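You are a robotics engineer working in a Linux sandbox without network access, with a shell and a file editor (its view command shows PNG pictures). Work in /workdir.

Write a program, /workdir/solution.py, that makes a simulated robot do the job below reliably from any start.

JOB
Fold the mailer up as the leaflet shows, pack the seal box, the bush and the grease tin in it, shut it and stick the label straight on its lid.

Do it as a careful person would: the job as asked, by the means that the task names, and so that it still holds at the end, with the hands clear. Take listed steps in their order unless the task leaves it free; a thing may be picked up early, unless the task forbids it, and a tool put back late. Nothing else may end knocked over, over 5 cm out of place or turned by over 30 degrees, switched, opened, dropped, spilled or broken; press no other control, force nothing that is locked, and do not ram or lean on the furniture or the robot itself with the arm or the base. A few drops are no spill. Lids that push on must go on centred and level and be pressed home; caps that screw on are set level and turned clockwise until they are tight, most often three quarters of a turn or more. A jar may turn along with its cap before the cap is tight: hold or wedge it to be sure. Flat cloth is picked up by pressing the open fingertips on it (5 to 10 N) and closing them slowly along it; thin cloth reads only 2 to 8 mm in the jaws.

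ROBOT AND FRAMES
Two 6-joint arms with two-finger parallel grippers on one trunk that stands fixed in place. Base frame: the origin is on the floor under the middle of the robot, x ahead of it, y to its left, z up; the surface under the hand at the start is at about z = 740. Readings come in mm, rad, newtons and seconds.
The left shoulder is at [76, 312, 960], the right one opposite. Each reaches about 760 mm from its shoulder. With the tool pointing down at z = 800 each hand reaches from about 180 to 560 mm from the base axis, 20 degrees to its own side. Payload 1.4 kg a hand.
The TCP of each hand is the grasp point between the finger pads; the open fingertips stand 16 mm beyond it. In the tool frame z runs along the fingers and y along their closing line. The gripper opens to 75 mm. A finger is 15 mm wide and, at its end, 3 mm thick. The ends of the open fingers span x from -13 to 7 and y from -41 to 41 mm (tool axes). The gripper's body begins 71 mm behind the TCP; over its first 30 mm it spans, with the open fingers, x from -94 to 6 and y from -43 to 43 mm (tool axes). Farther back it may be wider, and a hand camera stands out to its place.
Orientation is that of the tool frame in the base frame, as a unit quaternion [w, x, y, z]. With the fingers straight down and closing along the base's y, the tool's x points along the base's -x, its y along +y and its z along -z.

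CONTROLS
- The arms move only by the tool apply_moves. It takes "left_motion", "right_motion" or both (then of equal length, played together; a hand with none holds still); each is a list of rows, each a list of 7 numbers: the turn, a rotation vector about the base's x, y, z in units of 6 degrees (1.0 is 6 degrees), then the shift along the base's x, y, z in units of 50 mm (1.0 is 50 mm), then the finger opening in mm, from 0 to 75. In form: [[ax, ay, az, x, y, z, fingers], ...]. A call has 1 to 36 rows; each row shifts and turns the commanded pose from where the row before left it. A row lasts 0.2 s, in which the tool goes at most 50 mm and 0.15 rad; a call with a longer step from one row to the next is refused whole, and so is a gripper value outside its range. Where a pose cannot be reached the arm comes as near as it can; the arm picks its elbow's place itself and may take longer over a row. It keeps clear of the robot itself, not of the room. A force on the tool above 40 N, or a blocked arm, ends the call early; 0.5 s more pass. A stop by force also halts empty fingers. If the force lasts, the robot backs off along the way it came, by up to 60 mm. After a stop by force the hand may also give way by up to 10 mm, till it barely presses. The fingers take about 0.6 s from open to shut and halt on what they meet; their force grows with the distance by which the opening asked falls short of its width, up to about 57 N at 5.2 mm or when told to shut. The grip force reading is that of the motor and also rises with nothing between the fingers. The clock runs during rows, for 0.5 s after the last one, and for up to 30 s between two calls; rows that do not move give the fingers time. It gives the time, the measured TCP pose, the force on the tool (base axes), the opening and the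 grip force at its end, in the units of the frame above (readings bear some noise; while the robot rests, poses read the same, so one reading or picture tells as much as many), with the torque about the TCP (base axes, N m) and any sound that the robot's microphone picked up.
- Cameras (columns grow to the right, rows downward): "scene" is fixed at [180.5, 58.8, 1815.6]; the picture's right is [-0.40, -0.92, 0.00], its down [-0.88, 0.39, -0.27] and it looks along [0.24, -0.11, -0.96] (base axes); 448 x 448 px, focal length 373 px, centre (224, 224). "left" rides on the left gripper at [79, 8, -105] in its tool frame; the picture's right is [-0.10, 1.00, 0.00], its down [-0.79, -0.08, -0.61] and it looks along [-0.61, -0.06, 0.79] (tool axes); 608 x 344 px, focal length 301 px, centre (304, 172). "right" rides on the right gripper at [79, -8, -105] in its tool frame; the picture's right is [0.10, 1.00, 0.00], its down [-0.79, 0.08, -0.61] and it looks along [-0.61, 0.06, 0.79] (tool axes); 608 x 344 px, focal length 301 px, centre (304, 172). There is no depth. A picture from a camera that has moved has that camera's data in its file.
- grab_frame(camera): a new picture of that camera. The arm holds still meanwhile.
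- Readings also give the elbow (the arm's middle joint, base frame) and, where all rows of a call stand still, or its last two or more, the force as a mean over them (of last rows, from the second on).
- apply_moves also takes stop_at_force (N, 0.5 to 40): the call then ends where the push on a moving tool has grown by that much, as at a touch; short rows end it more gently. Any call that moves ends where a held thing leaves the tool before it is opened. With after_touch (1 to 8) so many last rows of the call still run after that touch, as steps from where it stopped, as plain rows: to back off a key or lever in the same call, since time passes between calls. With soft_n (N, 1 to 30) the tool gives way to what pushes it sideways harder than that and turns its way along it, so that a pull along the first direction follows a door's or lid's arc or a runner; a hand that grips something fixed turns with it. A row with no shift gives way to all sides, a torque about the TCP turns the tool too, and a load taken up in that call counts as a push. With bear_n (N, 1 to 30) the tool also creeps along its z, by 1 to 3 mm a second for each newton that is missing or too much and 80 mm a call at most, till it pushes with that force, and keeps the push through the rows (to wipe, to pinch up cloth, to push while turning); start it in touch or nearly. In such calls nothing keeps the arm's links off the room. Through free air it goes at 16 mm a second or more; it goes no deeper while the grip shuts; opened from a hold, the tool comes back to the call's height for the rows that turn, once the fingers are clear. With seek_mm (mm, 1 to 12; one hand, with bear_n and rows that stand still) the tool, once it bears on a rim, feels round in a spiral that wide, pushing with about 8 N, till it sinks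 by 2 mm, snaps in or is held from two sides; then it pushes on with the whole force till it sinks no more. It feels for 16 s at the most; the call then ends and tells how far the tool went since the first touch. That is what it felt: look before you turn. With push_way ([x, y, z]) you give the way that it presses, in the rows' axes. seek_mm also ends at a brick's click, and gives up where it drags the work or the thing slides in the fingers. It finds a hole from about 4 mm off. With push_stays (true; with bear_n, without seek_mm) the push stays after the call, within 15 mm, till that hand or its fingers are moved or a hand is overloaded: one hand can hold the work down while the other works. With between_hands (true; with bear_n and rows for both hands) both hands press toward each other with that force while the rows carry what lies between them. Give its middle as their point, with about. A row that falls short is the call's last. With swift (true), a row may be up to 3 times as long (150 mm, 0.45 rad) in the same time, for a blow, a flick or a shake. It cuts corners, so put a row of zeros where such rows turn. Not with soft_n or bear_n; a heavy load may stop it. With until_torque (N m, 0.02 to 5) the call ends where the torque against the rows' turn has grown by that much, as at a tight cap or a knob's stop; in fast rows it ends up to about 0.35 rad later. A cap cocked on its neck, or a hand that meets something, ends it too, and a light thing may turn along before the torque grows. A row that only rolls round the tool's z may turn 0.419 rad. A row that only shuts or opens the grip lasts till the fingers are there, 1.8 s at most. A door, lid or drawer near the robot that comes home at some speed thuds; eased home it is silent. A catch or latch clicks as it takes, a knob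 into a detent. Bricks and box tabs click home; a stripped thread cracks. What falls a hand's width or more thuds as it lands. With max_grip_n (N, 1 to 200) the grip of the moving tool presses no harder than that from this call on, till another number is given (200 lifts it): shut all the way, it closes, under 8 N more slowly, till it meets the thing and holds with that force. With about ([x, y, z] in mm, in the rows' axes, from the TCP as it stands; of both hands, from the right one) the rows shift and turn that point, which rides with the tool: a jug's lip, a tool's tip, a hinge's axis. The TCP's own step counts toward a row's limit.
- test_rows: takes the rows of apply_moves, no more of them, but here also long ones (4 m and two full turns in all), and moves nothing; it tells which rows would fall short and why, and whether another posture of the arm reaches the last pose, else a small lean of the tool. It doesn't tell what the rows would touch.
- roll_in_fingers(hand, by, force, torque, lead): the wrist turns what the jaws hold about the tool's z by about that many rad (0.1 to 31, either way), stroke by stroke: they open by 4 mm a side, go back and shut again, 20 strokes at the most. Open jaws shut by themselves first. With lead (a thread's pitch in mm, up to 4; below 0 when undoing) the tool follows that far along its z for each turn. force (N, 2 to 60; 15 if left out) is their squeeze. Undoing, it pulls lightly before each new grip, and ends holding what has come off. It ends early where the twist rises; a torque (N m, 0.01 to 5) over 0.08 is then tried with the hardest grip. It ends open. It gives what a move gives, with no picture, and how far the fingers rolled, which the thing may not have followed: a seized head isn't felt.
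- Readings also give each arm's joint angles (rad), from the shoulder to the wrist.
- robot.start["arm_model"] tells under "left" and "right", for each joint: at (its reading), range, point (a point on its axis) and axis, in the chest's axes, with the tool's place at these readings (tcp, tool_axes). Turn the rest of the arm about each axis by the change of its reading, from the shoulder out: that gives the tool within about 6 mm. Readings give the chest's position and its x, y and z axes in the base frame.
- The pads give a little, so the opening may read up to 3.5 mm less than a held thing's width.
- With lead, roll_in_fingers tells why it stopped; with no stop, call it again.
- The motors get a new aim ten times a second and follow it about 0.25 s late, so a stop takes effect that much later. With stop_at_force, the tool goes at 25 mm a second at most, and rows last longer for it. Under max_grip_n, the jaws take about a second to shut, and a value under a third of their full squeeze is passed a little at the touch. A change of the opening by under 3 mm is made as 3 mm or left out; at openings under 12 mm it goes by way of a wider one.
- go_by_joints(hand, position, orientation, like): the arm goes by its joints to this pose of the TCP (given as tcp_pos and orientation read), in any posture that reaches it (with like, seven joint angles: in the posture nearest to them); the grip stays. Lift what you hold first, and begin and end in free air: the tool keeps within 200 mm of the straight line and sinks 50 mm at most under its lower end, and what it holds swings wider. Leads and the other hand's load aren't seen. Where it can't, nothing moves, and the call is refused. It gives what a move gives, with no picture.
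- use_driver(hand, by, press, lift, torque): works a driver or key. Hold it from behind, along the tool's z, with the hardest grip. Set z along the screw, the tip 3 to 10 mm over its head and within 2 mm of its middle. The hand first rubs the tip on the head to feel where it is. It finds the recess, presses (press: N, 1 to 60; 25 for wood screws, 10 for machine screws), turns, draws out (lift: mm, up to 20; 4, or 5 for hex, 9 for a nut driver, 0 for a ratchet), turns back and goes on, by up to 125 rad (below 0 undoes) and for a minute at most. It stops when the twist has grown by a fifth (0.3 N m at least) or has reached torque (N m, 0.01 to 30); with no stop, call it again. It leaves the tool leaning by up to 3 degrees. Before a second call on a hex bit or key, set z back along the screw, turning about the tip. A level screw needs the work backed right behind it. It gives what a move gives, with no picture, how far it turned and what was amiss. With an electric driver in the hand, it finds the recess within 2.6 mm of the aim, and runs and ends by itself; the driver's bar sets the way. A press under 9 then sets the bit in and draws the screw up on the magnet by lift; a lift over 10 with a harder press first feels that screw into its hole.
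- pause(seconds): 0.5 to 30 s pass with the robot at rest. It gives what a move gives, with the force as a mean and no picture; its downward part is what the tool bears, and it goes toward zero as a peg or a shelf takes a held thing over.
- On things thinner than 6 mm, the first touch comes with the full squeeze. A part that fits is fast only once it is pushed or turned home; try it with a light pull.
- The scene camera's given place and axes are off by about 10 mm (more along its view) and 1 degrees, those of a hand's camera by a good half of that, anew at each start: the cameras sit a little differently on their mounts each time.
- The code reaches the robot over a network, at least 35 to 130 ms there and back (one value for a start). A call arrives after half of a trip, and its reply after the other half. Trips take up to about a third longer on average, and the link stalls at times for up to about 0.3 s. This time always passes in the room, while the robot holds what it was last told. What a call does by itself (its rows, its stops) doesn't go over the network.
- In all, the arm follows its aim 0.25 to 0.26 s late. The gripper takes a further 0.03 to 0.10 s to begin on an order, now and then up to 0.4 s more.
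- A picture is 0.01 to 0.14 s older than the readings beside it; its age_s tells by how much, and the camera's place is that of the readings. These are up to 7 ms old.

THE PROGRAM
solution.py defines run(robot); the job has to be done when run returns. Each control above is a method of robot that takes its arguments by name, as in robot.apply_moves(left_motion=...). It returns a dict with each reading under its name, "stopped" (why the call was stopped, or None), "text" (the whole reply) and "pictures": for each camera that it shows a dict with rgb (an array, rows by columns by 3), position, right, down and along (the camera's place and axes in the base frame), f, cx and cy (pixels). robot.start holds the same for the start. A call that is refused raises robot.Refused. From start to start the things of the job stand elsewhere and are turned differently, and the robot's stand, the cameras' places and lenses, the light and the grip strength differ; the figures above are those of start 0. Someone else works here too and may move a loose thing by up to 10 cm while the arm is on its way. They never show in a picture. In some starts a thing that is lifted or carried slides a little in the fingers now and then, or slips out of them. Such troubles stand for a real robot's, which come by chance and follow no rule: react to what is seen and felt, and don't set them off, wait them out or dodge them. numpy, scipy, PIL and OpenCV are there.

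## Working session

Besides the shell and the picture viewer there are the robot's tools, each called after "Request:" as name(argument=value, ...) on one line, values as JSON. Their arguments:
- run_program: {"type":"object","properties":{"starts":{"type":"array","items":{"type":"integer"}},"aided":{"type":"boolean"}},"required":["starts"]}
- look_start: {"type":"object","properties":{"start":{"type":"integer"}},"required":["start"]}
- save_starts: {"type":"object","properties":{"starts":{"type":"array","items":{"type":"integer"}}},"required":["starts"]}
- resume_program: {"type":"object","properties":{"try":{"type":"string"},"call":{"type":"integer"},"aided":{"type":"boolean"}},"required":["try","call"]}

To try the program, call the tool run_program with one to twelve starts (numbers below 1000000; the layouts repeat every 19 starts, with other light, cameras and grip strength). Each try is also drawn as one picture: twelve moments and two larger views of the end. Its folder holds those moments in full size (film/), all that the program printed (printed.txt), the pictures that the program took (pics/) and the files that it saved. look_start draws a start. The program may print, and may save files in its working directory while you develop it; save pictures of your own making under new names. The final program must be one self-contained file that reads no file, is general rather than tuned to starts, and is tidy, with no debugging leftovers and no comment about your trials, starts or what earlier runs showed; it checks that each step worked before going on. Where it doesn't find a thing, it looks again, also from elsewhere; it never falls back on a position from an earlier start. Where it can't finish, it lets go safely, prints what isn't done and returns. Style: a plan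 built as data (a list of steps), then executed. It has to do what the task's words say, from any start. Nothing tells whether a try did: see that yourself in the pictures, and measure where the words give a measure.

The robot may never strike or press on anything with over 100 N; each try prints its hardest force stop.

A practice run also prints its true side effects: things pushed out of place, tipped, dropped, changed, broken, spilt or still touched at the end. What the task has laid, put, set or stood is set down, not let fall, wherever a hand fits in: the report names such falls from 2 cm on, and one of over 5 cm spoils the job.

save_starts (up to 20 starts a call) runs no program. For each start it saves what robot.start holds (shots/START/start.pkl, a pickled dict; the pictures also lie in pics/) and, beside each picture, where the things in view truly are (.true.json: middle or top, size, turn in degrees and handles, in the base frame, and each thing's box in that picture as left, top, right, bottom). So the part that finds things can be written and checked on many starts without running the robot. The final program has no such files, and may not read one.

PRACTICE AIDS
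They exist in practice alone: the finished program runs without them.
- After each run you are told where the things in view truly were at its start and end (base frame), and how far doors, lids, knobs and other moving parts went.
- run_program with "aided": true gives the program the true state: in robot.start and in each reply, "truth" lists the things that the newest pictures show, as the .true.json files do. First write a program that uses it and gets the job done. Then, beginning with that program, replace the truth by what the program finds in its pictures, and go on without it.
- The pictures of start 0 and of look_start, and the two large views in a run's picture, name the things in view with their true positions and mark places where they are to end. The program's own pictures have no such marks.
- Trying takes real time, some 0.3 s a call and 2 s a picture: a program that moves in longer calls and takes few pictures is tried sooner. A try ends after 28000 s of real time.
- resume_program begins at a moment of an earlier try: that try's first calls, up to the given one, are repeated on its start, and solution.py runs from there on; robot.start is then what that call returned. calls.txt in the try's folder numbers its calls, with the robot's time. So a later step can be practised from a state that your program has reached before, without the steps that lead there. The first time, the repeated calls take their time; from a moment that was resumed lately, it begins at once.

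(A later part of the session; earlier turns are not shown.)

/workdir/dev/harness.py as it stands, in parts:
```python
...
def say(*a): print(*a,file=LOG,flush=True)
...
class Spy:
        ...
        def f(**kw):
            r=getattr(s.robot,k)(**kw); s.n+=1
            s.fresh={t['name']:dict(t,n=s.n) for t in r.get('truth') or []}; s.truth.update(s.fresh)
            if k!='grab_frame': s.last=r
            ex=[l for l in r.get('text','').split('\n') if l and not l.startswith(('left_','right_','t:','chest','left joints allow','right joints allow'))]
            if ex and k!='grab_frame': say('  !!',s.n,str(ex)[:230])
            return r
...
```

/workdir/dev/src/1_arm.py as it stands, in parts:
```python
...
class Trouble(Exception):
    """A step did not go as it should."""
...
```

```bash
cd /workdir; cat dev/x9.py dev/harness.py dev/dry.py dev/fake.py dev/mk.sh dev/last.sh dev/tv.py
```

```text
CELL=[None]; TRUST=[1]
def judged_look(cell,ranges=None,span=(30,30,10)):
    if DRY:
        cell.home(); cell.mailer=cell.mailer.changed(folds={k:STEP[0].creases[k] for k in ranges or {}}); return
    _look(cell,ranges,span); cell.scene_view(); T=cell.robot.recent(); m=T.get('mailer'); M=cell.mailer
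    if not m: return
    p=vec(*m['centre'][:2],m['yaw']); e=M.place-p-cell.off-np.r_[np.cross(UP*np.radians(cell.off[2]),np.r_[p[:2]-cell.p0[:2],0])[:2],0]
    tf={k:T['mailer '+k]['now'] for k in M.folds if 'mailer '+k in T}
    bad={k:a for k,a in tf.items() if abs(a-M.folds[k])>(14 if k[-3:]in('ear','top') or 'inner' in k else 8)}; far=norm(e[:2])>9 or abs(e[2])>3
    say('  ',cell.robot.n,'at',p.astype(int),'err',e,'share',round(SHARE[0],2),' '.join(f'{short(k)}={tf.get(k,-99):.0f}/{M.folds[k]:.0f}' for k in M.folds if k in bad or k in(ranges or{}) or abs(tf.get(k,0)-cell.seen.get(k,0))>6 and k in tf),'FIX'*bool(TRUST[0] and(bad or far)))
    cell.seen.update(tf)
    if TRUST[0]: cell.mailer=M.changed(-e*far,bad)
Cell.look=judged_look
SHARE=[0]; _track=track
def track(*a): r=_track(*a); SHARE[0]=r[1]; return r
STEP=[None]; _attempt=attempt
def attempt(c,steps):
    STEP[0]=steps[0]; r=_attempt(c,steps); save(c,steps[0].title+' '+('ok' if r else 'FAILED')+' click'*('click' in c.heard)); return r
_mr=make_room
def make_room(c,steps):
    a=_mr(c,steps); say('  ',c.robot.n,'go',a[:1],[int(n.rooms(c,c.mailer.place[None])[0]) for n in c.needs[steps[0].title]]); return a
_slide=slide
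def slide(c,p): say('  ',c.robot.n,'slide',c.mailer.place.round(),p); _slide(c,p)
_ma=move_aside
def move_aside(c,k): p=c.parts[k]; _ma(c,k); say('  ',c.robot.n,'aside',k,p.round(),c.parts[k])
_cal=calibrate
def calibrate(c):
    CELL[0]=c; v=_cal(c); m=c.robot.truth.get('mailer'); c.seen={}
    if m: c.p0=vec(*m['centre'][:2],m['yaw']); c.off=c.mailer.place-c.p0; say('off',c.off)
    return v
_re=rehearse
def rehearse(c,p): _re(c,p); save(c,'ready')
def print(*a,**k): __import__('builtins').print(*a,**dict(k,file=LOG,flush=True))
_run=run
@guard
def run(robot): _run(Spy(robot))
# ---- dev harness
import os,sys,pickle,time
np.set_printoptions(precision=1,suppress=True,linewidth=200)
DRY='fake.py' in sys.argv[0]
LOG=open('log.txt','a') if os.path.exists('.link') else sys.stdout
def say(*a): print(*a,file=LOG,flush=True)
def short(n): return ''.join(w[0] for w in n.split())
class Spy:
    def __init__(s,robot,n=0): s.robot=robot; s.n=n; s.start=robot.start; s.Refused=robot.Refused; s.truth={}; s.last=robot.start
    def recent(s): return {k:t for k,t in s.truth.items() if s.n-t['n']<3}
    def __getattr__(s,k):
        def f(**kw):
            r=getattr(s.robot,k)(**kw); s.n+=1
            s.fresh={t['name']:dict(t,n=s.n) for t in r.get('truth') or []}; s.truth.update(s.fresh)
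            if k!='grab_frame': s.last=r
            ex=[l for l in r.get('text','').split('\n') if l and not l.startswith(('left_','right_','t:','chest','left joints allow','right joints allow'))]
            if ex and k!='grab_frame': say('  !!',s.n,str(ex)[:230])
            return r
        return f
_view,_scene=Cell.view,Cell.scene_view
def keep(cell,v,tag):
    if os.path.exists('.link'):
        os.makedirs('v',exist_ok=True); n=cell.robot.n
        pickle.dump(dict(v=dict(v.__dict__,rgb=None,hidden=np.packbits(v.hidden)),tag=tag,m=(cell.mailer.place,cell.mailer.folds),truth=cell.robot.fresh),open(f'v/{n:03d}.pkl','wb')); cv2.imwrite(f'v/{n:03d}_{tag}.png',v.rgb[...,::-1])
    return v
Cell.view=lambda c,s:keep(c,_view(c,s),NAME[s]); Cell.scene_view=lambda c:keep(c,_scene(c),'scene')
def freeze(o):
    if isinstance(o,Way): return ('Way',tuple(o))
    if type(o).__name__ in('Arm','Mailer','Table','View','Needs'): return ('obj',type(o).__name__,freeze(o.__dict__))
    if isinstance(o,dict): return {k:freeze(v) for k,v in o.items()}
    if isinstance(o,(list,tuple)): return ('seq',[freeze(v) for v in o])
    return o
def thaw(o):
    if isinstance(o,tuple):
        if o[0]=='Way': return Way(*o[1])
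        if o[0]=='seq': return [thaw(v) for v in o[1]]
        x=object.__new__(globals()[o[1]]); x.__dict__.update(thaw(o[2])); return x
    return {k:thaw(v) for k,v in o.items()} if isinstance(o,dict) else o
def save(cell,tag=''):
    os.makedirs('st',exist_ok=True); cell.heard=''; pickle.dump(freeze({k:v for k,v in cell.__dict__.items() if k!='robot'}),open(f'st/{cell.robot.n}.pkl','wb')); cell.__dict__.pop('dev',0)
    say(f'== call {cell.robot.n} t={cell.robot.last["t"]:.0f}',tag)
def resume(robot,run,n,st='*'):
    import glob
    c=object.__new__(Cell); c.__dict__.update(thaw(pickle.load(open(glob.glob(f'/workdir/runs/{run:03d}_start{st}/st/{n}.pkl')[0],'rb')))); c.robot=Spy(robot,n); c.__dict__.pop('dev',0)
    if DRY: robot.adopt(c)
    return c
def now(cell,*names):
    T=cell.robot.fresh; return {short(k[7:]):round(t['now']) for k,t in T.items() if 'now' in t and (k[7:] in names if names else abs(t['now'])>1.5)}
def show(cell,side,tag=''):
    a=cell.arms[side]; M=cell.mailer.axes.T; t,R=a.pose()
    say('  ',cell.robot.n,tag,a.name[0],'at',(M@(a.goal.tip-cell.mailer.origin)).round().astype(int),'err',M@(t-a.goal.tip),'F',M@a.force,'cmd',M@a.goal.load[:3],'w',round(a.width),now(cell))
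def compare(cell):
    m=cell.robot.truth.get('mailer')
    if m: say('  ',cell.robot.n,'pose',cell.mailer.place,'-truth',cell.mailer.place-(*m['centre'][:2],m['yaw']),{short(k):(round(a),round(cell.robot.recent().get('mailer '+k,{}).get('now',-99))) for k,a in cell.mailer.folds.items() if abs(a)>3 or abs(cell.robot.recent().get('mailer '+k,{}).get('now',0))>3})

_look=Cell.look
def sync(cell):
    if DRY: return
    cell.scene_view(); T=cell.robot.recent(); m=T['mailer']; p=vec(*m['centre'][:2],m['yaw'])
    if not hasattr(cell,'off'): cell.off=cell.mailer.place-p
    cell.mailer=Mailer(p+cell.off,{k:T.get('mailer '+k,{}).get('now',a) for k,a in cell.mailer.folds.items()})
    say('  ',cell.robot.n,'at',p,{short(k):round(a) for k,a in cell.mailer.folds.items() if abs(a)>1.5})
def truth_look(cell,ranges=None,span=None):
    cell.home()
    if DRY: cell.mailer=cell.mailer.changed(folds={k:(a+b)/2 for k,(a,b) in (ranges or {}).items()}); return cell.mailer.folds
    for s in NAME: cell.view(s)
    sync(cell); return cell.mailer.folds
def stepwise(cell,side,ways,n,tag=''):
    for k in range(0,len(ways),n): _move(cell,{side:ways[k:k+n]}); show(cell,side,tag)
_move=_plain=Cell.move
TRACE=[0]; SNAP=[0]
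def traced(cell,paths,*a,**k):
    if DRY and os.environ.get('FAST'): return _plain(cell,paths,*a,**k)
    if DRY: return _move(cell,paths,*a,**k)
    if TRACE[0] and len(paths)==1 and len(list(paths.values())[0])>8:
        (s,w),=paths.items(); return stepwise(cell,s,w,TRACE[0])
    _move(cell,paths,*a,**k)
    if TRACE[0]:
        for s in paths:
            if cell.arms[s].goal.load.any():
                show(cell,s)
                if SNAP[0]: cell.view(s)
Cell.move=traced

_aim=Cell.aim
def loud_aim(cell,side,*a):
    if DRY: return cell.side(side)
    f=_aim(cell,side,*a); say('   aim',NAME[side][0],cell.mailer.axes.T@(f.origin-cell.mailer.origin),turn_of(f.turn@cell.side(side).turn.T)[2].round(1)); return f
Cell.aim=loud_aim

def both_look(cell,ranges=None,span=(30,30,10)):
    if DRY: return truth_look(cell,ranges)
    f=_look(cell,ranges,span); cell.scene_view(); compare(cell); return f

def guard(f):
    def run(robot):
        try: f(robot)
        except Exception:
            if DRY: raise
            import traceback; say(*traceback.format_exc().split('\n')[-4:])
    return run
Cell.look=both_look

def rng(a,b,d): return (d,d) if DRY else (a,b)
def peek(c,s,tag=''): c.view(s); show(c,s,tag)
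def tl(c,tag,**dry):
    names={short(k):k for k in PANELS}
    f=truth_look(c,{names[k]:(v,v) for k,v in dry.items()}); save(c,tag); return {short(k):v for k,v in f.items()}
def where(c,s,tag=''):
    c.view(s); m=c.robot.fresh.get('mailer')
    if m: p=vec(*m['centre'][:2],m['yaw'])+getattr(c,'off',0)-c.mailer.place; say('  ',c.robot.n,tag,'shift',(c.mailer.axes.T@np.r_[p[:2],0])[:2],round(p[2]),'z',m['centre'][2],'tilt',m['tilt'],now(c,*[k for k in PANELS if 'wall' in k]))
WHERE=[0]
def traced2(cell,paths,*a,**k):
    traced(cell,paths,*a,**k)
    if WHERE[0] and not DRY: where(cell,WHERE[0],''.join(NAME[s][0] for s in paths))
Cell.move=traced2
def search_place(m,*a):
    t=FAKE.tr['mailer']; return Mailer((*t['centre'][:2],t['yaw']))
def locate_camera(m,v): return np.eye(6)
def locate_fingers(a,v): return np.zeros((0,3)),np.zeros((0,2)),np.zeros((0,2))
from scipy.spatial import ConvexHull
def _inside(parts,P,m=0):
    d=np.full(len(P),1e9)
    for part in parts:
        E=ConvexHull(part).equations; d=np.minimum(d,(P@E[:,:3].T+E[:,3]).max(1))
    return d
def _dense(parts): return np.concatenate([(p[:,None]+(p-p[:,None])*k).reshape(-1,3) for p in parts for k in(0,.25,.5)])
def tube(a,b,r):
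    d=unit(b-a); x=unit(np.cross(d,(.3,.5,.8))); y=np.cross(d,x); return np.array([e+r*(x*cosd(k)+y*sind(k)) for e in(a,b) for k in range(0,360,60)])
def links(arm,q):
    _,R,P,D=arm.chain(q); o=D[4]*np.sign(D[4]@(P[4]-P[2])+1e-9) if 0 else D[4]
    return [tube(P[4]-30*o,P[4]+88*o,32),tube(P[3],P[4],36),tube(P[2]+(P[3]-P[2])*.2,P[3],36)]
_mv=_move
def _move(cell,paths,by_joints=False,*a,**k):
    import inspect
    who=[f for f in inspect.stack() if f.function not in('_move','traced','<module>')][:2]; who='/'.join(f'{f.function}:{f.lineno}' for f in who)
    S={s:cell.arms[s].sample(w,by_joints) for s,w in paths.items()}; n=max(map(len,S.values())); surf=cell.mailer.surface(6); lab=RASTER[::6,::6][RASTER[::6,::6]>=0]; names=list(PANELS); out={}
    def note(k,v,lim,i):
        if v<lim and v<out.get(k,(1e9,))[0]: out[k]=(round(float(v),2 if 'joint' in k else None),f'{i+1}/{n}')
    for i in range(n):
        H={}
        for s,a_ in cell.arms.items():
            q,g,_=S[s][min(i,len(S[s])-1)] if s in S else (a_.aim,a_.goal.grip,0); t,R=a_.pose(q); H[s]=[p@R.T+t for p in hand_parts(g)]+links(a_,q)
            if s not in S: continue
            h=NAME[s][0]; m=np.minimum(q-JOINT_RANGE[:,0],JOINT_RANGE[:,1]-q); note(f'{h} joint{m.argmin()}',m.min(),.06,i); P=_dense(H[s])
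            note(h+' table',P[:,2].min()-TABLE,-1.5,i); note(h+' slab',np.maximum(P[:,0]-150,np.maximum(P[:,2]-893,840-P[:,2])).min(),12,i)
            for tag,parts,lim in(('finger',H[s][:4],-1),('body',H[s][4:],6)):
                d=_inside(parts,surf); note(f'{h} {tag} {short(names[lab[d.argmin()]])}',d.min(),lim,i)
        PN=['f+t','f+r','f-t','f-r','body','wrist','cam','motor','link','fore']
        d=[(_inside([p],_dense(H[-g])).min(),NAME[g][0]+PN[k]) for g in NAME for k,p in enumerate(H[g])]; note('hands '+min(d)[1],min(d)[0],15,i)
    if out: print('  ',who,out)
    _mv(cell,paths,by_joints,*a,**k)
def _cg(cell,side,name): cell.arms[side].width=PARTS[name].width-1
Cell.check_grip=_cg
def _pl(k): t=FAKE.tr[k]; return vec(*t['centre'][:2],t['yaw'])
def spot_label(v,*a): return _pl('label')
def spot_part(k,v):
    c=CELL[0]
    return _pl(k) if c.table is None else c.parts.get(k,c.mailer.place)
def refine(m,*a,**k): return m
def fit_label(*a): return np.zeros(3),1
def fit_errors(*a): return 0
def _tinit(s,views,loose):
    import glob
    s.shape=np.array([150,280,60]); solid=np.zeros(s.shape,bool); p=_pl('label'); e,f=ROOM[FAKE.i%19]; s.edge=vec(0,e); my=_pl('mailer')[1]
    solid[:11,50:231,20:32]=True; solid[s.cells(block(np.arange(-62,63,3),np.arange(-25,100,3),np.arange(0,76,5))@rz(p[2]).T+(*p[:2],TABLE))]=True
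    X,Y,Z=np.indices(s.shape)*5; solid|=(Z<np.maximum(77,1.5*(X+100-f)))&(X+100>f)&(abs(Y-700-my)<260)
    s.gaps=(distance_transform_edt(~solid)*5).clip(0,99).astype('u1')
Table.__init__=_tinit
ROOM=pickle.load(open('/workdir/dev/room.pkl','rb'))
"""dry run of solution.py against an ideal robot: reach, row limits, clearances"""
import sys,json
exec(compile(open('/workdir/solution.py').read(),'solution.py','exec'))
from scipy.spatial.transform import Rotation as Rot
class Refused(Exception): pass
class Fake:
    Refused=Refused
    def __init__(s,i):
        s.start=pickle.load(open(f'/workdir/shots/{i}/start.pkl','rb')); s.tr={}; s.i=i
        for c in('left','right','scene'):
            for t in json.load(open(f'/workdir/shots/{i}/pics/000_{c}.true.json'))['things']: s.tr[t['name']]=t
        s.k={g:Arm(g,s.start) for g in NAME}; s.p={g:a.sent for g,a in s.k.items()}; s.w={g:75 for g in NAME}; s.t=0
    def adopt(s,c): s.p={g:a.sent for g,a in c.arms.items()}
    def rep(s):
        r=dict(s.start); r['text']=''; r['truth']=[]; r['stopped']=None; r['t']=s.t
        for g,(p,R) in s.p.items():
            a=s.k[g].inverse(p,R); h=NAME[g]; r[h+'_tcp_pos']=p; r[h+'_joint angles']=[g*a[0],a[1],0,a[2]+np.pi/2,a[3],np.pi/2-g*a[4],g*a[5]]; r[h+'_gripper_width']=s.w[g]
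        return r
    mg=200
    def apply_moves(s,**k):
        s.mg=k.get('max_grip_n',s.mg)
        for g,h in NAME.items():
            for r in k.get(h+'_motion',[]):
                r=np.array(r); assert norm(r[3:6])<=1 and norm(r[:3])*6<=8.59 and 0<=r[6]<=75,r
                s.p[g]=(s.p[g][0]+r[3:6]*50,rotation(r[:3]*6)@s.p[g][1]); s.w[g]=max(r[6],70 if s.mg==10 else 0)
        s.t+=.5+.2*max(len(v) for n,v in k.items() if 'motion' in n); return s.rep()
    def pause(s,**k): return s.rep()
    def grab_frame(s,camera): return dict(pictures=s.start['pictures'],truth=[])
os.makedirs('/tmp/fake',exist_ok=True); os.chdir('/tmp/fake')
if os.path.exists('/workdir/dev/dry.py'): exec(open('/workdir/dev/dry.py').read())
for i in (eval(sys.argv[1]) if not sys.argv[1].isdigit() else [int(sys.argv[1])]):
    FAKE=Fake(i); print('--',i); run(FAKE)
print('dry ok')
#!/bin/bash
cd /workdir; cat dev/src/*.py ${1:+dev/harness.py} "$@" > solution.py; python3 -m py_compile solution.py
#!/bin/bash
cd /workdir; R=${R:-$(ls -d runs/* | tail -1)}; echo $R $(date +%T); cat $R/log.txt | sed -E -e "s/'//g" -e "s/\b(${HIDE:-lfe|rfe|lbe|rbe|low|row|liw|riw|lwt|rwt}): -?[0-9]+,? ?//g" -e 's/  +/ /g' | cut -c1-240 | tail -n ${N:-200}; ls $R/v/*.png >/dev/null 2>&1 && python3 dev/sheet.py -c ${1:-4} -s ${2:-0.6} -r $(ls $R/v/*.png | tail -n ${3:-16})
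"""tv.py run n1,n2 [ranges] : offline tracker test on recorded views; draws model edges"""
exec(open('/workdir/dev/L.py').read())
def fix(v,run,n):
    if v.rgb is None: v.rgb=cv2.imread(glob.glob(f'/workdir/runs/{run}/v/{n:03d}_*.png')[0])[...,::-1].copy(); v.hidden=np.unpackbits(v.hidden).reshape(v.rgb.shape[:2])>0
def load(run,n):
    run=str(run); run+='*'*('start' not in run)
    d=pickle.load(open(glob.glob(f'/workdir/runs/{run}/v/{n:03d}.pkl')[0],'rb')); v=object.__new__(View); v.__dict__.update(d['v']); fix(v,run,n); v.__dict__.setdefault('read',(v.place,v.axes)); v.place,v.axes=v.read
    return v,Mailer(*d['m']),d['truth']
def draw(m,v,k=2):
    im=cv2.resize(v.rgb,None,fx=k,fy=k,interpolation=cv2.INTER_CUBIC); n,f,p,a=m.edges(v); found,drop=find_edges(*v.blueness(),p,a,2)
    for q,d in zip(p,drop):
        if np.isfinite(d): cv2.circle(im,tuple(int(x) for x in (q+.5)*k),1,(0,255,0) if d>.55 else (255,0,0),-1)
    return im[::-1,::-1].copy()
def short(n): return ''.join(w[0] for w in n.split())
def report(m,T):
    t=T.get('mailer'); return (m.place-(*t['centre'][:2],t['yaw']) if t else m.place),{short(k):(round(a),round(T.get('mailer '+k,{}).get('now',-99))) for k,a in m.folds.items() if abs(a)>3 or abs(T.get('mailer '+k,{}).get('now',0))>3}
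if __name__=='__main__' and len(sys.argv)>2:
    L=[load(sys.argv[1],int(n)) for n in sys.argv[2].split(',')]; V=[l[0] for l in L]; T={}
    for l in L: T.update(l[2])
    t=time.time(); m,sh=track(L[0][1],V,eval(sys.argv[3]) if len(sys.argv)>3 else {},(30,30,10)); print(*report(m,T),round(sh,2),round(time.time()-t,1),[(v.place-v.read[0],turn_of(v.axes@v.read[1].T)) for v in V]); sheet([draw(m,v) for v in V],1)
```

```bash
cd /workdir; cat dev/src/2_see.py
```

```text
# ---------------------------------------------------------------- pictures

def outward(project, points, tangents, normals):
    """Pixel positions of edge points and the unit normals there that point the way of `normals`."""
    pixels = project(points)
    across = unit((project(points + tangents) - pixels)[:, ::-1] * (1, -1))
    return pixels, across * np.sign(((project(points + normals) - pixels) * across).sum(1))[:, None]


def sample(image, pixels, order=1):
    return map_coordinates(image, [pixels[..., 1], pixels[..., 0]], order=order, cval=np.nan, output=float)


def find_edges(image, inside, pixels, normals, reach):
    """Seeks, within `reach` px along each normal, where `image` drops on leaving the mask `inside`.

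    Returns the places and the drops as a share of the level within (nan where nothing is seen).
    """
    steps = np.arange(-reach - 3, reach + 3.1, 0.5)
    probes = pixels[:, None] + normals[:, None] * steps[:, None]
    level = sample(image, probes)
    drop = (level[:, 3:-9] - level[:, 9:-3]) / np.maximum(level[:, 1:-11], 20)
    drop *= sample(inside, probes[:, 1:-11], 0)
    merit = np.minimum(np.nan_to_num(drop), 1) + 0.05 * np.nan_to_num(drop) - 0.35 * np.abs(steps[6:-6]) / reach
    rows, best = np.arange(len(pixels))[:, None], merit.argmax(1)[:, None]
    around = best + 6 + np.arange(-4, 4)
    slope = np.nan_to_num(level[rows, around] - level[rows, around + 1]).clip(0) + 1e-6
    offset = (slope * (steps[around] + 0.25)).sum(1) / slope.sum(1)
    return pixels + normals * offset[:, None], drop[rows, best][:, 0]


class View:
    """A picture, its camera's pose, and what the hands hide in it."""

    def __init__(self, picture, place, axes, hands):
        self.rgb, self.place, self.axes, self.read = picture["rgb"], place, axes, (place, axes)
        self.focal, self.centre = picture["f"], vec(picture["cx"], picture["cy"]) - 0.5
        self.hidden = np.zeros(self.rgb.shape[:2], np.uint8)
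        for corners in hands:
            between = filled(corners, 5)
            ahead = between[(between - place) @ axes[:, 2] > 15]
            if len(ahead) > 2:
                cv2.fillConvexPoly(self.hidden, cv2.convexHull(self.project(ahead).astype(np.int32)), 1)
        self.hidden = cv2.dilate(self.hidden, np.ones((13, 13), np.uint8)) > 0

    def project(self, points, place=None, axes=None):
        local = (points - (self.place if place is None else place)) @ (self.axes if axes is None else axes)
        return local[..., :2] / np.maximum(local[..., 2:], 1) * self.focal + self.centre

    def rays(self, pixels):
        return unit(np.c_[(pixels - self.centre) / self.focal, np.ones(len(pixels))] @ self.axes.T)

    def on_plane(self, pixels, height):
        rays = self.rays(np.asarray(pixels, float).reshape(-1, 2))
        return self.place + rays * ((height - self.place[2]) / np.minimum(rays[:, 2:], -1e-3))

    def blueness(self):
        """How much blue exceeds red, and where the picture has the card's colour (nan if hidden)."""
        red, green, blue = np.moveaxis(self.rgb.astype(np.float32), 2, 0)
        excess = blue - red
        card = (excess > 0.2 * (blue + red) + 4) & (green - red > 0.2 * excess)
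        return np.where(self.hidden, np.nan, excess), np.where(self.hidden, np.nan, card)


# ---------------------------------------------------------------- the mailer

CARD = 2.6
Panel = namedtuple("Panel", "parent hinge out corners")


def mailer_panels():
    """The blank's panels: what each hangs on, a point of its crease, the way out from it, its outline."""
    def both(half):
        return half + [(-u, v) for u, v in half[::-1]]

    def flip(corners, u_sign, v_sign=1):
        return [(u * u_sign, v * v_sign) for u, v in corners][::u_sign * v_sign]

    def strip(u0, half0, u1, half1):
        return [(u0, -half0), (u1, -half1), (u1, half1), (u0, half0)]

    ear = [(87.3, 57), (130, 57.5), (136.6, 61), (136.6, 94.8), (111.7, 109), (87.3, 110.6)]
    wing = [(80, 114.5), (86.8, 116.7), (98.5, 122), (109, 131.3), (119, 143.8), (129.1, 159.8),
            (129.2, 193.8), (80, 211.1)]
    tuck = [(74.8, 218.3), (74.8, 249.4), (72.8, 257.6), (68.5, 264.1), (62.5, 268.7), (54.1, 270.9)]
    panels = {
        "floor": Panel(None, (0, 0), (0, 1), both([(90.8, -54), (90.8, 54)])),
        "front wall": Panel("floor", (0, -54), (0, -1),
                            both([(4, -102), (9, -106), (11, -112.5), (87.3, -112.5), (87.3, -54)])),
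        "back wall": Panel("floor", (0, 54), (0, 1), both([(87.3, 54), (87.3, 113)])),
        "lid": Panel("back wall", (0, 113), (0, 1), both([(80, 113), (80, 218.3)])),
        "tuck flap": Panel("lid", (0, 218.3), (0, 1), both(tuck)),
    }
    for s, side in NAME.items():
        for name, parent, u, corners in (
                ("front ear", "front wall", 87.3, flip(ear, 1, -1)),
                ("back ear", "back wall", 87.3, ear),
                ("lid wing", "lid", 80, wing),
                ("outer wall", "floor", 90.8, strip(90.8, 55.3, 150, 55.3)),
                ("wall top", side + " outer wall", 150, strip(150, 51.3, 156.6, 51)),
                ("inner wall", side + " wall top", 156.6, strip(156.6, 51, 212.4, 48.2))):
            panels[f"{side} {name}"] = Panel(parent, (s * u, 0), (s, 0), flip(corners, s))
    return panels


PANELS = mailer_panels()
RASTER_ORIGIN = vec(220, 120)


def blank_raster():
    """The flat blank at 1 px per mm, each panel filled with its number."""
    raster = np.full((400, 440), -1, np.int16)
    for number, panel in enumerate(PANELS.values()):
        cv2.fillPoly(raster, [np.round(panel.corners + RASTER_ORIGIN).astype(np.int32)], number)
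    return raster


def blank_borders():
    """Points along the panels' borders: panel number, place, outward normal, and whether it is a cut."""
    rows = []
    for number, panel in enumerate(PANELS.values()):
        corners = np.array(panel.corners, float)
        for a, b in zip(corners, np.roll(corners, -1, 0)):
            along = unit(b - a)
            normal = vec(along[1], -along[0])
            for distance in np.arange(2.5, norm(b - a) - 2.4, 3.5):
                point = a + along * distance
                column, line = np.round(point + 1.6 * normal + RASTER_ORIGIN).astype(int)
                rows.append((number, *point, 0, *normal, 0, RASTER[line, column] < 0))
    rows = np.array(rows)
    return rows[:, 0].astype(int), rows[:, 1:4], rows[:, 4:7], rows[:, 7] > 0


RASTER = blank_raster()
BORDER_PANEL, BORDER_POINT, BORDER_NORMAL, BORDER_CUT = blank_borders()


class Mailer:
    """The mailer's place on the table (x, y, turn) and the angle of each crease."""

    def __init__(self, place, folds=None):
        self.place = vec(*place)
        self.folds = dict(folds or dict.fromkeys(PANELS, 0.0))

    def changed(self, shift=0, folds=()):
        return Mailer(self.place + shift, {**self.folds, **dict(folds)})

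    @property
    def origin(self):
        return vec(*self.place[:2], TABLE)

    @property
    def axes(self):
        return rz(self.place[2])

    def frames(self):
        """For each panel, the turn and shift that take its middle sheet from the blank to the room."""
        frames = {None: (self.axes, self.origin + UP * CARD / 2)}
        for name, panel in PANELS.items():
            axes, shift = frames[panel.parent]
            (out_u, out_v), hinge = panel.out, vec(*panel.hinge, 0)
            fold = ry(-out_u * self.folds[name]) if out_u else rx(out_v * self.folds[name])
            frames[name] = axes @ fold, shift + axes @ (hinge - fold @ hinge)
        return (np.array([frames[name][k] for name in PANELS]) for k in (0, 1))

    def points(self, numbers, flat):
        axes, shifts = self.frames()
        return np.einsum("nij,nj->ni", axes[numbers], flat) + shifts[numbers]

    def surface(self, spacing, without=()):
        """Points spread over the panels."""
        lines, columns = np.nonzero(~np.isin(RASTER[::spacing, ::spacing], (-1, *without)))
        flat = np.c_[np.c_[columns, lines] * spacing - RASTER_ORIGIN, np.zeros(len(lines))]
        return self.points(RASTER[lines * spacing, columns * spacing], flat)

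    def depth(self, eye, rays):
        """How far each ray goes before it meets a panel."""
        axes, shifts = self.frames()
        eyes, local = np.einsum("pji,pj->pi", axes, eye - shifts), rays @ axes
        reach = -eyes[:, None, 2] / np.where(np.abs(local[..., 2]) < 1e-6, 1e-6, local[..., 2])
        spot = eyes[:, None, :2] + local[..., :2] * reach[..., None] + RASTER_ORIGIN
        spot = np.round(spot.clip(0, (439, 399))).astype(int)
        met = (RASTER[spot[..., 1], spot[..., 0]] == np.arange(len(PANELS))[:, None]) & (reach > 0)
        return np.where(met, reach, np.inf).min(0)

    def edges(self, view, only=slice(None)):
        """The border points at which this view should show the card's colour end.

        Returns their panels, their places on the blank, their pixels and the outward normals there.
        """
        numbers, flat, cut = BORDER_PANEL[only], BORDER_POINT[only], BORDER_CUT[only]
        axes = next(self.frames())[numbers]
        faces = axes[:, :, 2]
        normals = np.einsum("nij,nj->ni", axes, BORDER_NORMAL[only])
        toward = view.place - self.points(numbers, flat)
        distance, facing = norm(toward), (unit(toward) * faces).sum(1)
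        flat = flat + np.outer(np.sign(facing), UP * CARD / 2)
        points = self.points(numbers, flat)
        pixels, across = outward(view.project, points, np.cross(faces, normals), normals)
        seen = self.depth(view.place, unit(points - normals - view.place)) > distance - 3 - 3 / (abs(facing) + 0.01)
        alone = np.isinf(self.depth(view.place, view.rays(pixels + across * (2 + 3 * view.focal / distance)[:, None])))
        rim = cut & ((unit(toward) * normals).sum(1) * CARD * view.focal / distance > 1.2)
        keep = seen & (alone | rim) & (abs(facing) > 0.15) & (toward @ view.axes[:, 2] < -30)
        return numbers[keep], flat[keep], pixels[keep], across[keep]


def match_edges(mailer, view, colours, reach, only=slice(None)):
    """Pairs the mailer's borders with edges in a view; also tells how many were looked for."""
    numbers, flat, pixels, across = mailer.edges(view, only)
    found, drop = find_edges(*colours, pixels, across, reach)
    good = np.nan_to_num(drop) > 0.55
    return (numbers[good], flat[good], found[good], across[good]), int(np.isfinite(drop).sum())


def support(mailer, views, colours, reach=3, only=slice(None)):
    """How many border points show an edge where they should, and how many could."""
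    matches = [match_edges(mailer, view, colour, reach, only) for view, colour in zip(views, colours)]
    return sum(len(match[0]) for match, _ in matches), sum(count for _, count in matches)


def search_place(mailer, views, colours, span, without=()):
    """The place within `span` (x, y, turn) at which most of the mailer lies on the card's colour."""
    body = (mailer.surface(12, without) - mailer.origin) @ mailer.axes
    maps = [np.pad(np.nan_to_num(3 * card - 2), 1) for _, card in colours]
    place = mailer.place
    for scale in (1, 0.2):
        dx, dy, turns = (np.linspace(-s, s, n) * scale for s, n in zip(span, (21, 21, 13)))
        shifts, scores = block(dx + place[0], dy + place[1], (TABLE,)), 0
        points = np.array([body @ rz(place[2] + turn).T + shifts[:, None] for turn in turns], np.float32)
        for view, merit in zip(views, maps):
            spot = (view.project(points) + 1.5).clip(0, np.array(merit.shape[::-1]) - 1).astype(int)
            scores = scores + merit[spot[..., 1], spot[..., 0]].sum(-1)
        turn, shift = np.unravel_index(np.argmax(scores), scores.shape)
        place = vec(*shifts[shift, :2], place[2] + turns[turn])
    return Mailer(place, mailer.folds)


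def refine(mailer, views, colours, creases, reaches, only=slice(None), give=0.2):
    """Fits the mailer's place, these creases and small errors of the cameras to the edges in the views.

    `give` is the weight, in px per mm, that keeps the place where it was. The views take their new poses.
    """
    count = 3 + len(creases)
    weights = np.r_[np.full(3, give), np.full(len(creases), 0.3), np.tile((1, 1, 1, 4, 4, 4), len(views))]

    def changed(x):
        folds = ((name, mailer.folds[name] + d) for name, d in zip(creases, x[3:]))
        return mailer.changed(x[:3], folds), [(view.read[0] + d[:3], rotation(d[3:]) @ view.read[1])
                                              for view, d in zip(views, x[count:].reshape(-1, 6))]

    x = np.concatenate([np.zeros(count)] + [np.r_[view.place - view.read[0], turn_of(view.axes @ view.read[1].T)]
                                            for view in views])
    fitted = mailer
    for reach in reaches:
        matches = [match_edges(fitted, view, colour, reach, only)[0] for view, colour in zip(views, colours)]
        scale = max(reach / 4, 0.8)

        def misfit(x):
            trial, poses = changed(x)
            gaps = np.concatenate([((view.project(trial.points(numbers, flat), *pose) - found) * across).sum(1)
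                                   for view, pose, (numbers, flat, found, across) in zip(views, poses, matches)])
            return np.r_[np.sign(gaps) * np.sqrt(np.log1p((gaps / scale) ** 2)) * min(scale, 1), x * weights]

        x = least_squares(misfit, x, max_nfev=8).x
        fitted, poses = changed(x)
        for view, pose in zip(views, poses):
            view.place, view.axes = pose
    return fitted


def carried_by(*creases):
    """The numbers of the panels that turn with these creases."""
    family = list(creases)
    for name, panel in PANELS.items():
        family += [name] * (panel.parent in family)
    return [list(PANELS).index(name) for name in family]


def scan_crease(mailer, views, colours, crease, low, high, only):
    """Tries a crease over its range and keeps the angle that the edges bear out best."""
    trials = [mailer.changed(folds={crease: angle}) for angle in np.arange(low, high + 1, 2.0)]
    counts = np.array([support(trial, views, colours, 2, only) for trial in trials])
    return trials[np.argmax(np.convolve(counts @ (1, -0.35), (0.4, 1, 0.4), "same"))]


def track(mailer, views, ranges, span):
    """The mailer as the views show it, and the share of its edges that they bear out."""
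    colours = [view.blueness() for view in views]
    mailer = mailer.changed(folds={name: np.clip(mailer.folds[name], *limits) for name, limits in ranges.items()})
    unsure = carried_by(*ranges)
    mailer = search_place(mailer, views, colours, span, unsure)
    mailer = refine(mailer, views, colours, [], (8, 4), ~np.isin(BORDER_PANEL, unsure))
    names = list(ranges)
    for k, name in enumerate(names):
        later = [other for other in names[k + 1:] if carried_by(other)[0] in carried_by(name)]
        only = np.isin(BORDER_PANEL, carried_by(name)) & ~np.isin(BORDER_PANEL, carried_by(*later))
        mailer = scan_crease(mailer, views, colours, name, *ranges[name], only)
    mailer = refine(mailer, views, colours, list(PANELS)[1:], (6, 4, 3))
    found, sought = support(mailer, views, colours, 2)
    return mailer, found / max(sought, 100)


def locate_camera(mailer, view):
    """The camera's pose from the blank's outline, with a weight matrix for it; None if it won't fit."""
    colours, place, axes, x = view.blueness(), view.place, view.axes, np.zeros(6)
    for reach in (36, 24, 14, 8, 4, 3):
        (numbers, flat, found, across), count = match_edges(mailer, view, colours, reach)
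        if len(found) < 40:
            return None
        points = mailer.points(numbers, flat)

        def misfit(x):
            pixels = view.project(points, place + x[:3], rotation(x[3:] / 3.5) @ axes)
            return np.r_[((pixels - found) * across).sum(1), x * reach / 150]

        fit = least_squares(misfit, x, loss="cauchy", f_scale=reach / 5)
        x = fit.x
        view.place, view.axes = place + x[:3], rotation(x[3:] / 3.5) @ axes
    if np.median(np.abs(fit.fun[:-6])) > 0.45 or len(found) < 0.7 * count:
        return None
    spread = np.linalg.inv(fit.jac.T @ fit.jac) * 0.3 ** 2 + np.eye(6) * 0.6 ** 2
    return np.linalg.cholesky(np.linalg.inv(spread)).T


def locate_fingers(arm, views):
    """Points on the open fingertips' outline (tool axes), their pixels and the outline's normals."""
    tint = np.mean([np.abs(view.rgb[..., 2].astype(float) - view.rgb[..., 0]) for view in views], 0)
    grey = np.median(tint[:110]) - tint
    inside = (grey > 0.5 * np.median(grey[230:270, 150:190])).astype(float)
    corners = np.array([(7, 7, -5), (7, 3, 16), (7, 0, 16), (-7, 0, 16), (-19, 0, 0)]) + (0, arm.width / 2, 0)
    rows = [(mirror * (a + (b - a) * k), mirror * unit(b - a), mirror * vec(*normal))
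            for mirror in (vec(1, 1, 1), vec(1, -1, 1))
            for a, b, normal, shares in zip(corners, corners[1:], [(0, 1, 0), (0, 0, 1), (0, -1, 0), (0, -1, 0)],
                                            [np.linspace(0.1, 0.85, 6), (0.4, 0.5, 0.6), (0.3, 0.5, 0.7), (0.3, 0.6)])
            for k in shares]
    points, tangents, normals = map(np.array, zip(*rows))
    x = np.zeros(6)

    def project(points, x):
        return views[0].project(points, *arm.mount(np.r_[np.zeros(12), x * ERROR_SPREAD[12:]]))

    for reach in (28, 20, 12, 6, 3, 3):
        pixels, across = outward(lambda p: project(p, x), points, tangents, normals)
        found, drop = find_edges(grey, inside, pixels, across, reach)
        good = np.nan_to_num(drop) > 0.35
        x = least_squares(lambda x: np.r_[((project(points, x) - found) * across).sum(1)[good], x * 0.5],
                          x, loss="soft_l1", f_scale=reach / 4).x
    return points[good], found[good], across[good]
```

```bash
cd /workdir; cat dev/src/2_things.py; nproc; free -g; df -h /workdir | tail -1; du -sh runs
```

```text
# ---------------------------------------------------------------- the parts, the label and the table

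# A part: the test for its colour, the height and size of what has that colour, its width in the jaws,
# and its place in the mailer with the hand's lean there.
Part = namedtuple("Part", "colour height size width force place lean")
PARTS = {
    "seal box": Part(lambda warm, yellow: (warm < -0.05) & (yellow < -0.16), 17, (59, 28), 46, 8, (34, -3), 31),
    "grease tin": Part(lambda warm, yellow: (warm < -0.2) & (yellow > 0.2), 15, (48, 47), 47, 13, (-35, 16), 39),
    "bush": Part(lambda warm, yellow: (warm > 0.05) & (yellow > 0.55), 7.5, (37, 33), 26, 15, (-14, -24), 20),
}
LABEL_SIZE, FEEDER_HEIGHT = (90, 70), 75
MAP_CORNER, MAP_SIZE = vec(100, -700), (750, 1400)


def chroma(view):
    """The picture's log ratios of red to green and of green to blue."""
    logs = np.log(cv2.GaussianBlur(view.rgb.astype(np.float32), (0, 0), 0.6) + 8)
    return logs[..., 0] - logs[..., 1], logs[..., 1] - logs[..., 2]


def wood(view):
    warm, yellow = chroma(view)
    return (warm > 0.02) & (warm < 0.3) & (yellow > 0.11) & (yellow < 0.5)


def from_above(view, image, height):
    """An image of this view laid on a level plane, at 1 px per mm with x to the right; nan where it is not seen."""
    lens = np.array([[view.focal, 0, view.centre[0]], [0, view.focal, view.centre[1]], [0, 0, 1]])
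    plane = np.c_[np.eye(3)[:, :2], vec(*MAP_CORNER, TABLE + height) - view.place]
    steep = view.rays(np.indices(image.shape)[::-1].reshape(2, -1).T)[:, 2].reshape(image.shape) < -0.3
    return cv2.warpPerspective(np.where(steep & ~view.hidden, image, np.nan).astype(np.float32), lens @ view.axes.T @ plane,
                               MAP_SIZE, flags=cv2.INTER_LINEAR | cv2.WARP_INVERSE_MAP, borderValue=np.nan)


def disc(size):
    return cv2.getStructuringElement(cv2.MORPH_ELLIPSE, (size, size))


def opened(mask, size):
    return cv2.morphologyEx(mask.astype(np.uint8), cv2.MORPH_OPEN, disc(size))


def patches(plan, size):
    """The wholly seen patches of a mask from above, holes filled and spurs cut off: middle, heading and sides."""
    def outlines(mask):
        found = cv2.findContours(mask, cv2.RETR_LIST, cv2.CHAIN_APPROX_NONE)[0]
        return [outline for outline in found if 0.3 < -cv2.contourArea(outline, True) / np.prod(size) < 2]

    mask = cv2.morphologyEx((plan > 0.5).astype(np.uint8), cv2.MORPH_CLOSE, disc(5))
    mask = cv2.drawContours(np.zeros_like(mask), outlines(mask), -1, 1, cv2.FILLED)
    mask = opened(mask, size[1] // 7 * 2 + 1)
    unseen = cv2.dilate(np.isnan(plan).astype(np.uint8), disc(5))
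    for outline in outlines(mask):
        if unseen[outline[:, 0, 1], outline[:, 0, 0]].mean() < 0.05:
            _, sides, angle = cv2.minAreaRect(outline)
            moments = cv2.moments(cv2.convexHull(outline))
            yield (MAP_CORNER + vec(moments["m10"], moments["m01"]) / moments["m00"],
                   angle + 90 * (sides[1] > sides[0]), vec(max(sides), min(sides)) + 0.5)


def ring(middle, radius):
    angles = np.arange(0, 360, 10)
    return middle[:2] + radius * np.c_[cosd(angles), sind(angles)]


def spot_part(name, views):
    """Where a part lies, by the view that shows it best: x, y and the heading of its long side; None if none does."""
    part, found = PARTS[name], []
    for view in views:
        ground = from_above(view, wood(view) | (view.blueness()[1] == 1), part.height)
        for middle, heading, sides in patches(from_above(view, part.colour(*chroma(view)), part.height), part.size):
            around = sample(ground, ring(middle, part.size[0] / 2 + 20) - MAP_CORNER, 0)
            misfit, sight = np.abs(sides / part.size - 1).max(), np.r_[middle, TABLE] - view.place
            if misfit < 0.33 and np.nansum(around) > 0.4 * np.isfinite(around).sum() + 1:
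                found.append((norm(sight) ** 2 / -sight[2] * (0.15 + misfit), vec(*middle, heading)))
    return min(found, key=lambda entry: entry[0])[1] if found else None


def spot_label(views):
    """Where the views best show a white label on a dark feeder amid bare wood: x, y and turn; None if nowhere."""
    def masks(view):
        bare = wood(view)
        red, _, blue = np.median(view.rgb[bare], 0) if bare.any() else (0, 0, 255)
        return (view.rgb.min(2) > min(1.35 * blue, 240),
                (view.rgb[..., 0] < 0.7 * red) & ~bare & (view.blueness()[1] != 1), bare)

    plans = np.array([[from_above(view, mask, FEEDER_HEIGHT)[::4, ::4] for mask in masks(view)] for view in views])
    shares, found = np.nansum(plans, 0) / (np.isfinite(plans).sum(0) + 0.2), []
    for turn in range(-145, -34, 5):
        u, v = np.moveaxis((np.indices((81, 81)).T - 40) * 4 @ rz(turn)[:2, :2], 2, 0)
        label = (abs(u) < 35) & (abs(v) < 45)
        zones = label, (abs(u) < 55) & (abs(v - 38) < 55) & ~label, abs(np.hypot(u, v - 30) - 115) < 10
        merit = np.prod([cv2.filter2D(share, -1, zone / zone.sum()) for share, zone in zip(shares, zones)], 0)
        _, best, _, spot = cv2.minMaxLoc(merit)
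        found.append((best, *(MAP_CORNER + 4 * vec(*spot)), turn))
    merit, *place = max(found)
    return vec(*place) if merit > 0.1 else None


def fit_label(view, middle, axes):
    """By how much (x, y, turn) the label is seen off this pose, and the share of its outline that bears it out."""
    white = np.where(view.hidden, np.nan, cv2.morphologyEx(view.rgb.min(2), cv2.MORPH_CLOSE, disc(7)))
    half = vec(*LABEL_SIZE[::-1], 0) / 2
    normals = np.repeat([(1, 0, 0), (0, 1, 0), (-1, 0, 0), (0, -1, 0)], 16, 0)
    tangents = np.cross(UP, normals)
    rim = (normals + tangents * np.tile(np.linspace(-0.85, 0.85, 16), 4)[:, None]) * half
    paper = np.nanpercentile(np.r_[sample(white, view.project(middle + 0.6 * rim @ axes.T)), 100], 80)
    x = np.zeros(3)

    def project(points, x):
        return view.project(middle + (*x[:2], 0) + points @ (rz(x[2]) @ axes).T)

    for reach in (24, 12, 6, 3):
        pixels, across = outward(lambda points: project(points, x), rim, tangents, normals)
        found, drop = find_edges(white, white > 0.85 * paper, pixels, across, reach)
        good = np.nan_to_num(drop) > 0.2
        x = least_squares(lambda x: np.r_[((project(rim, x) - found) * across).sum(1)[good], x * 0.05],
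                          x, loss="cauchy", f_scale=reach / 4).x
    return x, good.mean()


class Table:
    """What is fixed about the work: the table's front edge, all that stands on it, and the robot's trunk."""

    GRID = 5

    def __init__(self, views, loose):
        """Maps where the views show no bare wood, but for the `loose` points, which belong to the job's things."""
        plans = np.array([from_above(view, wood(view), 0) for view in views])
        bare = opened(np.nansum(plans, 0) > 0.5, 15) > 0
        covered = np.zeros(bare.shape, np.uint8)
        for point in (loose - MAP_CORNER).astype(int).tolist():
            cv2.circle(covered, point, 22, 1, cv2.FILLED)
        lines = np.arange(250, MAP_SIZE[1] - 250)
        first = bare[lines].argmax(1)
        edge = (np.c_[first, lines] + MAP_CORNER)[bare[lines, first] & (covered[lines, first] == 0)]
        self.edge = least_squares(lambda line: np.polyval(line, edge[:, 1]) - edge[:, 0], (0, np.median(edge[:, 0])),
                                  loss="cauchy", f_scale=5).x
        inward = self.behind_edge(np.indices(MAP_SIZE).T + MAP_CORNER)
        taken = opened(np.isfinite(plans).any(0) & ~bare & (covered == 0) & (inward > 10), 25)
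        depth = cv2.distanceTransform(taken, cv2.DIST_L2, 5)[::self.GRID, ::self.GRID].T
        heights = np.arange(0, 300, self.GRID)
        solid = heights < np.maximum(1.5 * depth, (depth > 0) * (FEEDER_HEIGHT + 2))[..., None]
        self.shape = np.array(solid.shape)
        solid[tuple(slice(low, high + 1) for low, high in self.cells(TRUNK_FRONT[[0, -1]]))] = True
        self.gaps = (distance_transform_edt(~solid) * self.GRID).clip(0, 99).astype(np.uint8)

    def cells(self, points):
        cells = ((points - (*MAP_CORNER, TABLE)) / self.GRID + 0.5).clip(0, self.shape - 1).astype(int)
        return tuple(np.moveaxis(cells, -1, 0))

    def gap(self, points):
        """How far the nearest of these points stays from all that is fixed."""
        return self.gaps[self.cells(points)].min(-1).astype(float)

    def behind_edge(self, points):
        return points[..., 0] - np.polyval(self.edge, points[..., 1])


2
               total        used        free      shared  buff/cache   available
Mem:               3           0           3           0           0           3
Swap:              0           0           0
/dev/vda        252G  2.8G   79G   4% /
1.1G	runs
```

```bash
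cd /workdir; cat dev/ed.py; cat > dev/x9b.py <<'E'
_T=Trouble.__init__
def _ti(s,*a):
    _T(s,*a); import inspect; say('   raised in',[f'{f.function}:{f.lineno}' for f in inspect.stack()[1:7] if f.function not in('traced','traced2','_move')])
Trouble.__init__=_ti
E
cat dev/x9b.py >> dev/x9.py; rm dev/x9b.py; dev/mk.sh dev/x9.py; time FAST=1 python3 dev/fake.py 7
```

```text
def sub(f,a,b):
    p=f if '/' in f else '/workdir/dev/src/'+f; s=open(p).read(); assert s.count(a)==1,(f,a,s.count(a)); open(p,'w').write(s.replace(a,b))
def between(f,a,b,new):
    p=f if '/' in f else '/workdir/dev/src/'+f; s=open(p).read(); i=s.index(a); j=s.index(b,i+1) if b else len(s); open(p,'w').write(s[:i]+new+s[j:])
-- 7
== call 49 t=64 ready
   60 aside seal box [505. 410. -81.] [420. 500. 205.]
   71 aside grease tin [ 247.  401. -107.] [280. 500. 180.]
   71 slide [326.  69. -79.] [318. 110. -90.]
   78 go (-1,) [20, 40]
== call 88 t=135 bend the back wall up ok
   89 go (-1,) [24, 0]
== call 96 t=161 lift the back wall ok
   97 go (-1,) [30, 0]
== call 107 t=199 crease the back wall ok
   107 slide [318. 110. -90.] [378. 140. -78.]
   114 go (-1,) [-25, 30]
== call 124 t=231 bend the front wall up ok
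   125 go (1,) [30, 0]
== call 137 t=266 crease the front wall ok
   137 slide [378. 140. -78.] [330. 200. -84.]
   raised in ['move:869', 'slide:1943', 'slide:2219', 'make_room:1963']
fold the right back ear in: the right hand cannot reach there
== call 143 t=282 fold the right back ear in ok
   143 slide [378. 140. -78.] [342. 140. -84.]
   150 go (1,) [35]
== call 163 t=322 fold the right front ear in ok
   163 slide [342. 140. -84.] [ 306.  -40. -102.]
   170 go (-1,) [30]
== call 184 t=369 fold the left back ear in ok
   185 go (-1,) [20]
== call 198 t=396 fold the left front ear in ok
   198 slide [ 306.  -40. -102.] [ 366.   65. -102.]
   205 go (1,) [21]
== call 221 t=445 raise the right outer wall ok
   222 go (1,) [23]
== call 260 t=519 roll the right inner wall in ok
   261 go (-1,) [14]
== call 279 t=557 raise the left outer wall ok
   280 go (-1,) [49]
== call 319 t=623 roll the left inner wall in ok
   320 go ('seal box',) [49]
== call 335 t=656 pack the seal box ok
   336 go ('grease tin',) [46]
== call 351 t=689 pack the grease tin ok
   352 go ('bush',) [49]
== call 367 t=723 pack the bush ok
   368 go (1,) [23]
== call 396 t=778 fold the right lid wing in ok
   396 slide [ 366.   65. -102.] [450.  80. -78.]
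   405 go (-1,) [40]
== call 433 t=847 fold the left lid wing in ok
   434 go (-1,) [-6, 30]
== call 452 t=881 fold the tuck flap in ok
   453 go (-1,) [-9, 34]
== call 480 t=924 shut the lid ok
   481 go () [30]
   raised in ['move:869', 'travel:1545', 'take_label:1720', 'stick_label:1787']
stick the label on: the right hand cannot reach there
   raised in ['move:869', 'back_off:2037', 'attempt:2048', 'attempt:2214']
== call 489 t=940 stick the label on ok
dry ok
real	0m18.335s
user	0m16.786s
sys	0m1.696s
```

```bash
cd /workdir; sed -n '1943p;1545p;1720p' solution.py; cat dev/off.py dev/L.py dev/hs.py
```

```text
    cell.move({side: min(routes, key=risk)}, True, True, still=1)
    travel(cell, RIGHT, raised(withdrawn(pinch, 22), 45))
        cell.move({side: [end._replace(tip=end.tip + behind, load=end.load + drag), end]})
__name__='x'; exec(open('/workdir/dev/tv.py').read())
exec(open('/workdir/dev/harness.py').read().split('def save(')[0].split('def freeze')[0].split('class Spy')[0]); H=open('/workdir/dev/harness.py').read(); exec(H[H.index('def thaw'):H.index('def save(')])
def state(run,n):
    c=object.__new__(Cell); c.__dict__.update(thaw(pickle.load(open(f'/workdir/runs/{run}/st/{n}.pkl','rb')))); return c
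def views(run,c,upto=49):
    V=[]
    for f in sorted(glob.glob(f'/workdir/runs/{run}/v/*_*t.png')):
        n=int(os.path.basename(f)[:3])
        if n>upto: break
        v=load(run,n)[0]; a=c.arms[v.side]; v.place,v.axes=a.camera(v.joints,v.torques,a.errors); V.append(v)
    return V
def mapped(s):
    c=state(f'066_start{s}',49); d,c.parts,c.label=pickle.load(open(f'/workdir/tmp/map{s}.pkl','rb')); c.table=object.__new__(Table); c.table.__dict__.update(d); c.needs={}; return c
import glob,pickle,json,time,sys
for f in sorted(glob.glob('/workdir/dev/src/*.py')): exec(compile(open(f).read(),f,'exec'))
np.set_printoptions(precision=1,suppress=True,linewidth=200)
def start(i): return pickle.load(open(f'/workdir/shots/{i}/start.pkl','rb'))
def truth(i):
    tr={}
    for c in('left','right','scene'):
        for t in json.load(open(f'/workdir/shots/{i}/pics/000_{c}.true.json'))['things']: tr[t['name']]=t
    return tr
def sheet(T,cols,out='/workdir/tmp/a.png',scale=1):
    T=[cv2.resize(t,None,fx=scale,fy=scale,interpolation=cv2.INTER_AREA if scale<1 else cv2.INTER_CUBIC) for t in T]
    h=max(t.shape[0] for t in T); w=max(t.shape[1] for t in T); S=np.zeros((h*-(-len(T)//cols),w*min(cols,len(T)),3),'u1')
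    for k,t in enumerate(T): S[h*(k//cols):,w*(k%cols):][:t.shape[0],:t.shape[1]]=t
    cv2.imwrite(out,S[...,::-1])
"""clearance of whole hands (with wrist links) against the mailer, the slab and the other hand"""
exec(open('/workdir/dev/rc.py').read())
from multiprocessing import Pool
def tube(a,b,r):
    d=unit(b-a); x=unit(np.cross(d,(.3,.5,.8))); y=np.cross(d,x); return np.array([e+r*(x*cosd(k)+y*sind(k)) for e in(a,b) for k in range(0,360,45)])
PN=['f+t','f+r','f-t','f-r','body','wrist','cam','motor','link','fore']
def solid(side,w):
    q=ARM[side].joints_for(w.tip,w.axes); _,R,P,D=ARM[side].chain(q)
    return [p@w.axes.T+w.tip for p in hand_parts(w.grip)]+[tube(P[4]-30*D[4],P[4]+88*D[4],32),tube(P[3],P[4],36),tube(P[2]+(P[3]-P[2])*.2,P[3],36)],joint_margin(q)
def dense(parts): return np.concatenate([(p[:,None]+(p-p[:,None])*k)[np.triu_indices(len(p))].reshape(-1,3) for p in parts for k in(.25,.5,.75)])
def gaps(parts,P): return [(P@E[:,:3].T+E[:,3]).max(1) for E in(ConvexHull(p).equations for p in parts)]
def clearance(side,w,P,others=None,near=14,contact=None):
    S,m=solid(side,w); far=norm(P-(w.tip if contact is None else contact)); out=[]
    for n,d in zip(PN,gaps(S,P)): out.append(((d-1.3+np.maximum(0,45-far)*.3)[far>near].min()*(1.6 if n[0]=='f' and n!='fore' else 1),n))
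    H=np.concatenate(S); out.append((np.maximum(H[:,0]-150,np.maximum(H[:,2]-893,840-H[:,2])).min(),'slab'))
    out.append((H[norm(H-w.tip)>60][:,2].min()-TABLE-3,'table'))
    if others is not None: out+=[(d.min(),'hand '+n) for n,d in zip(PN,gaps(S,others))]
    c=min(out); return round(c[0]),c[1],round(m,2)
def M(place=(412,-20,-90),**k):
    names={short(n):n for n in PANELS}; f={}
    for a,b in k.items():
        for n in ([names[a]] if a in names else [names['r'+a],names['l'+a]]): f[n]=b
    return Mailer(place).changed(folds=f)
```

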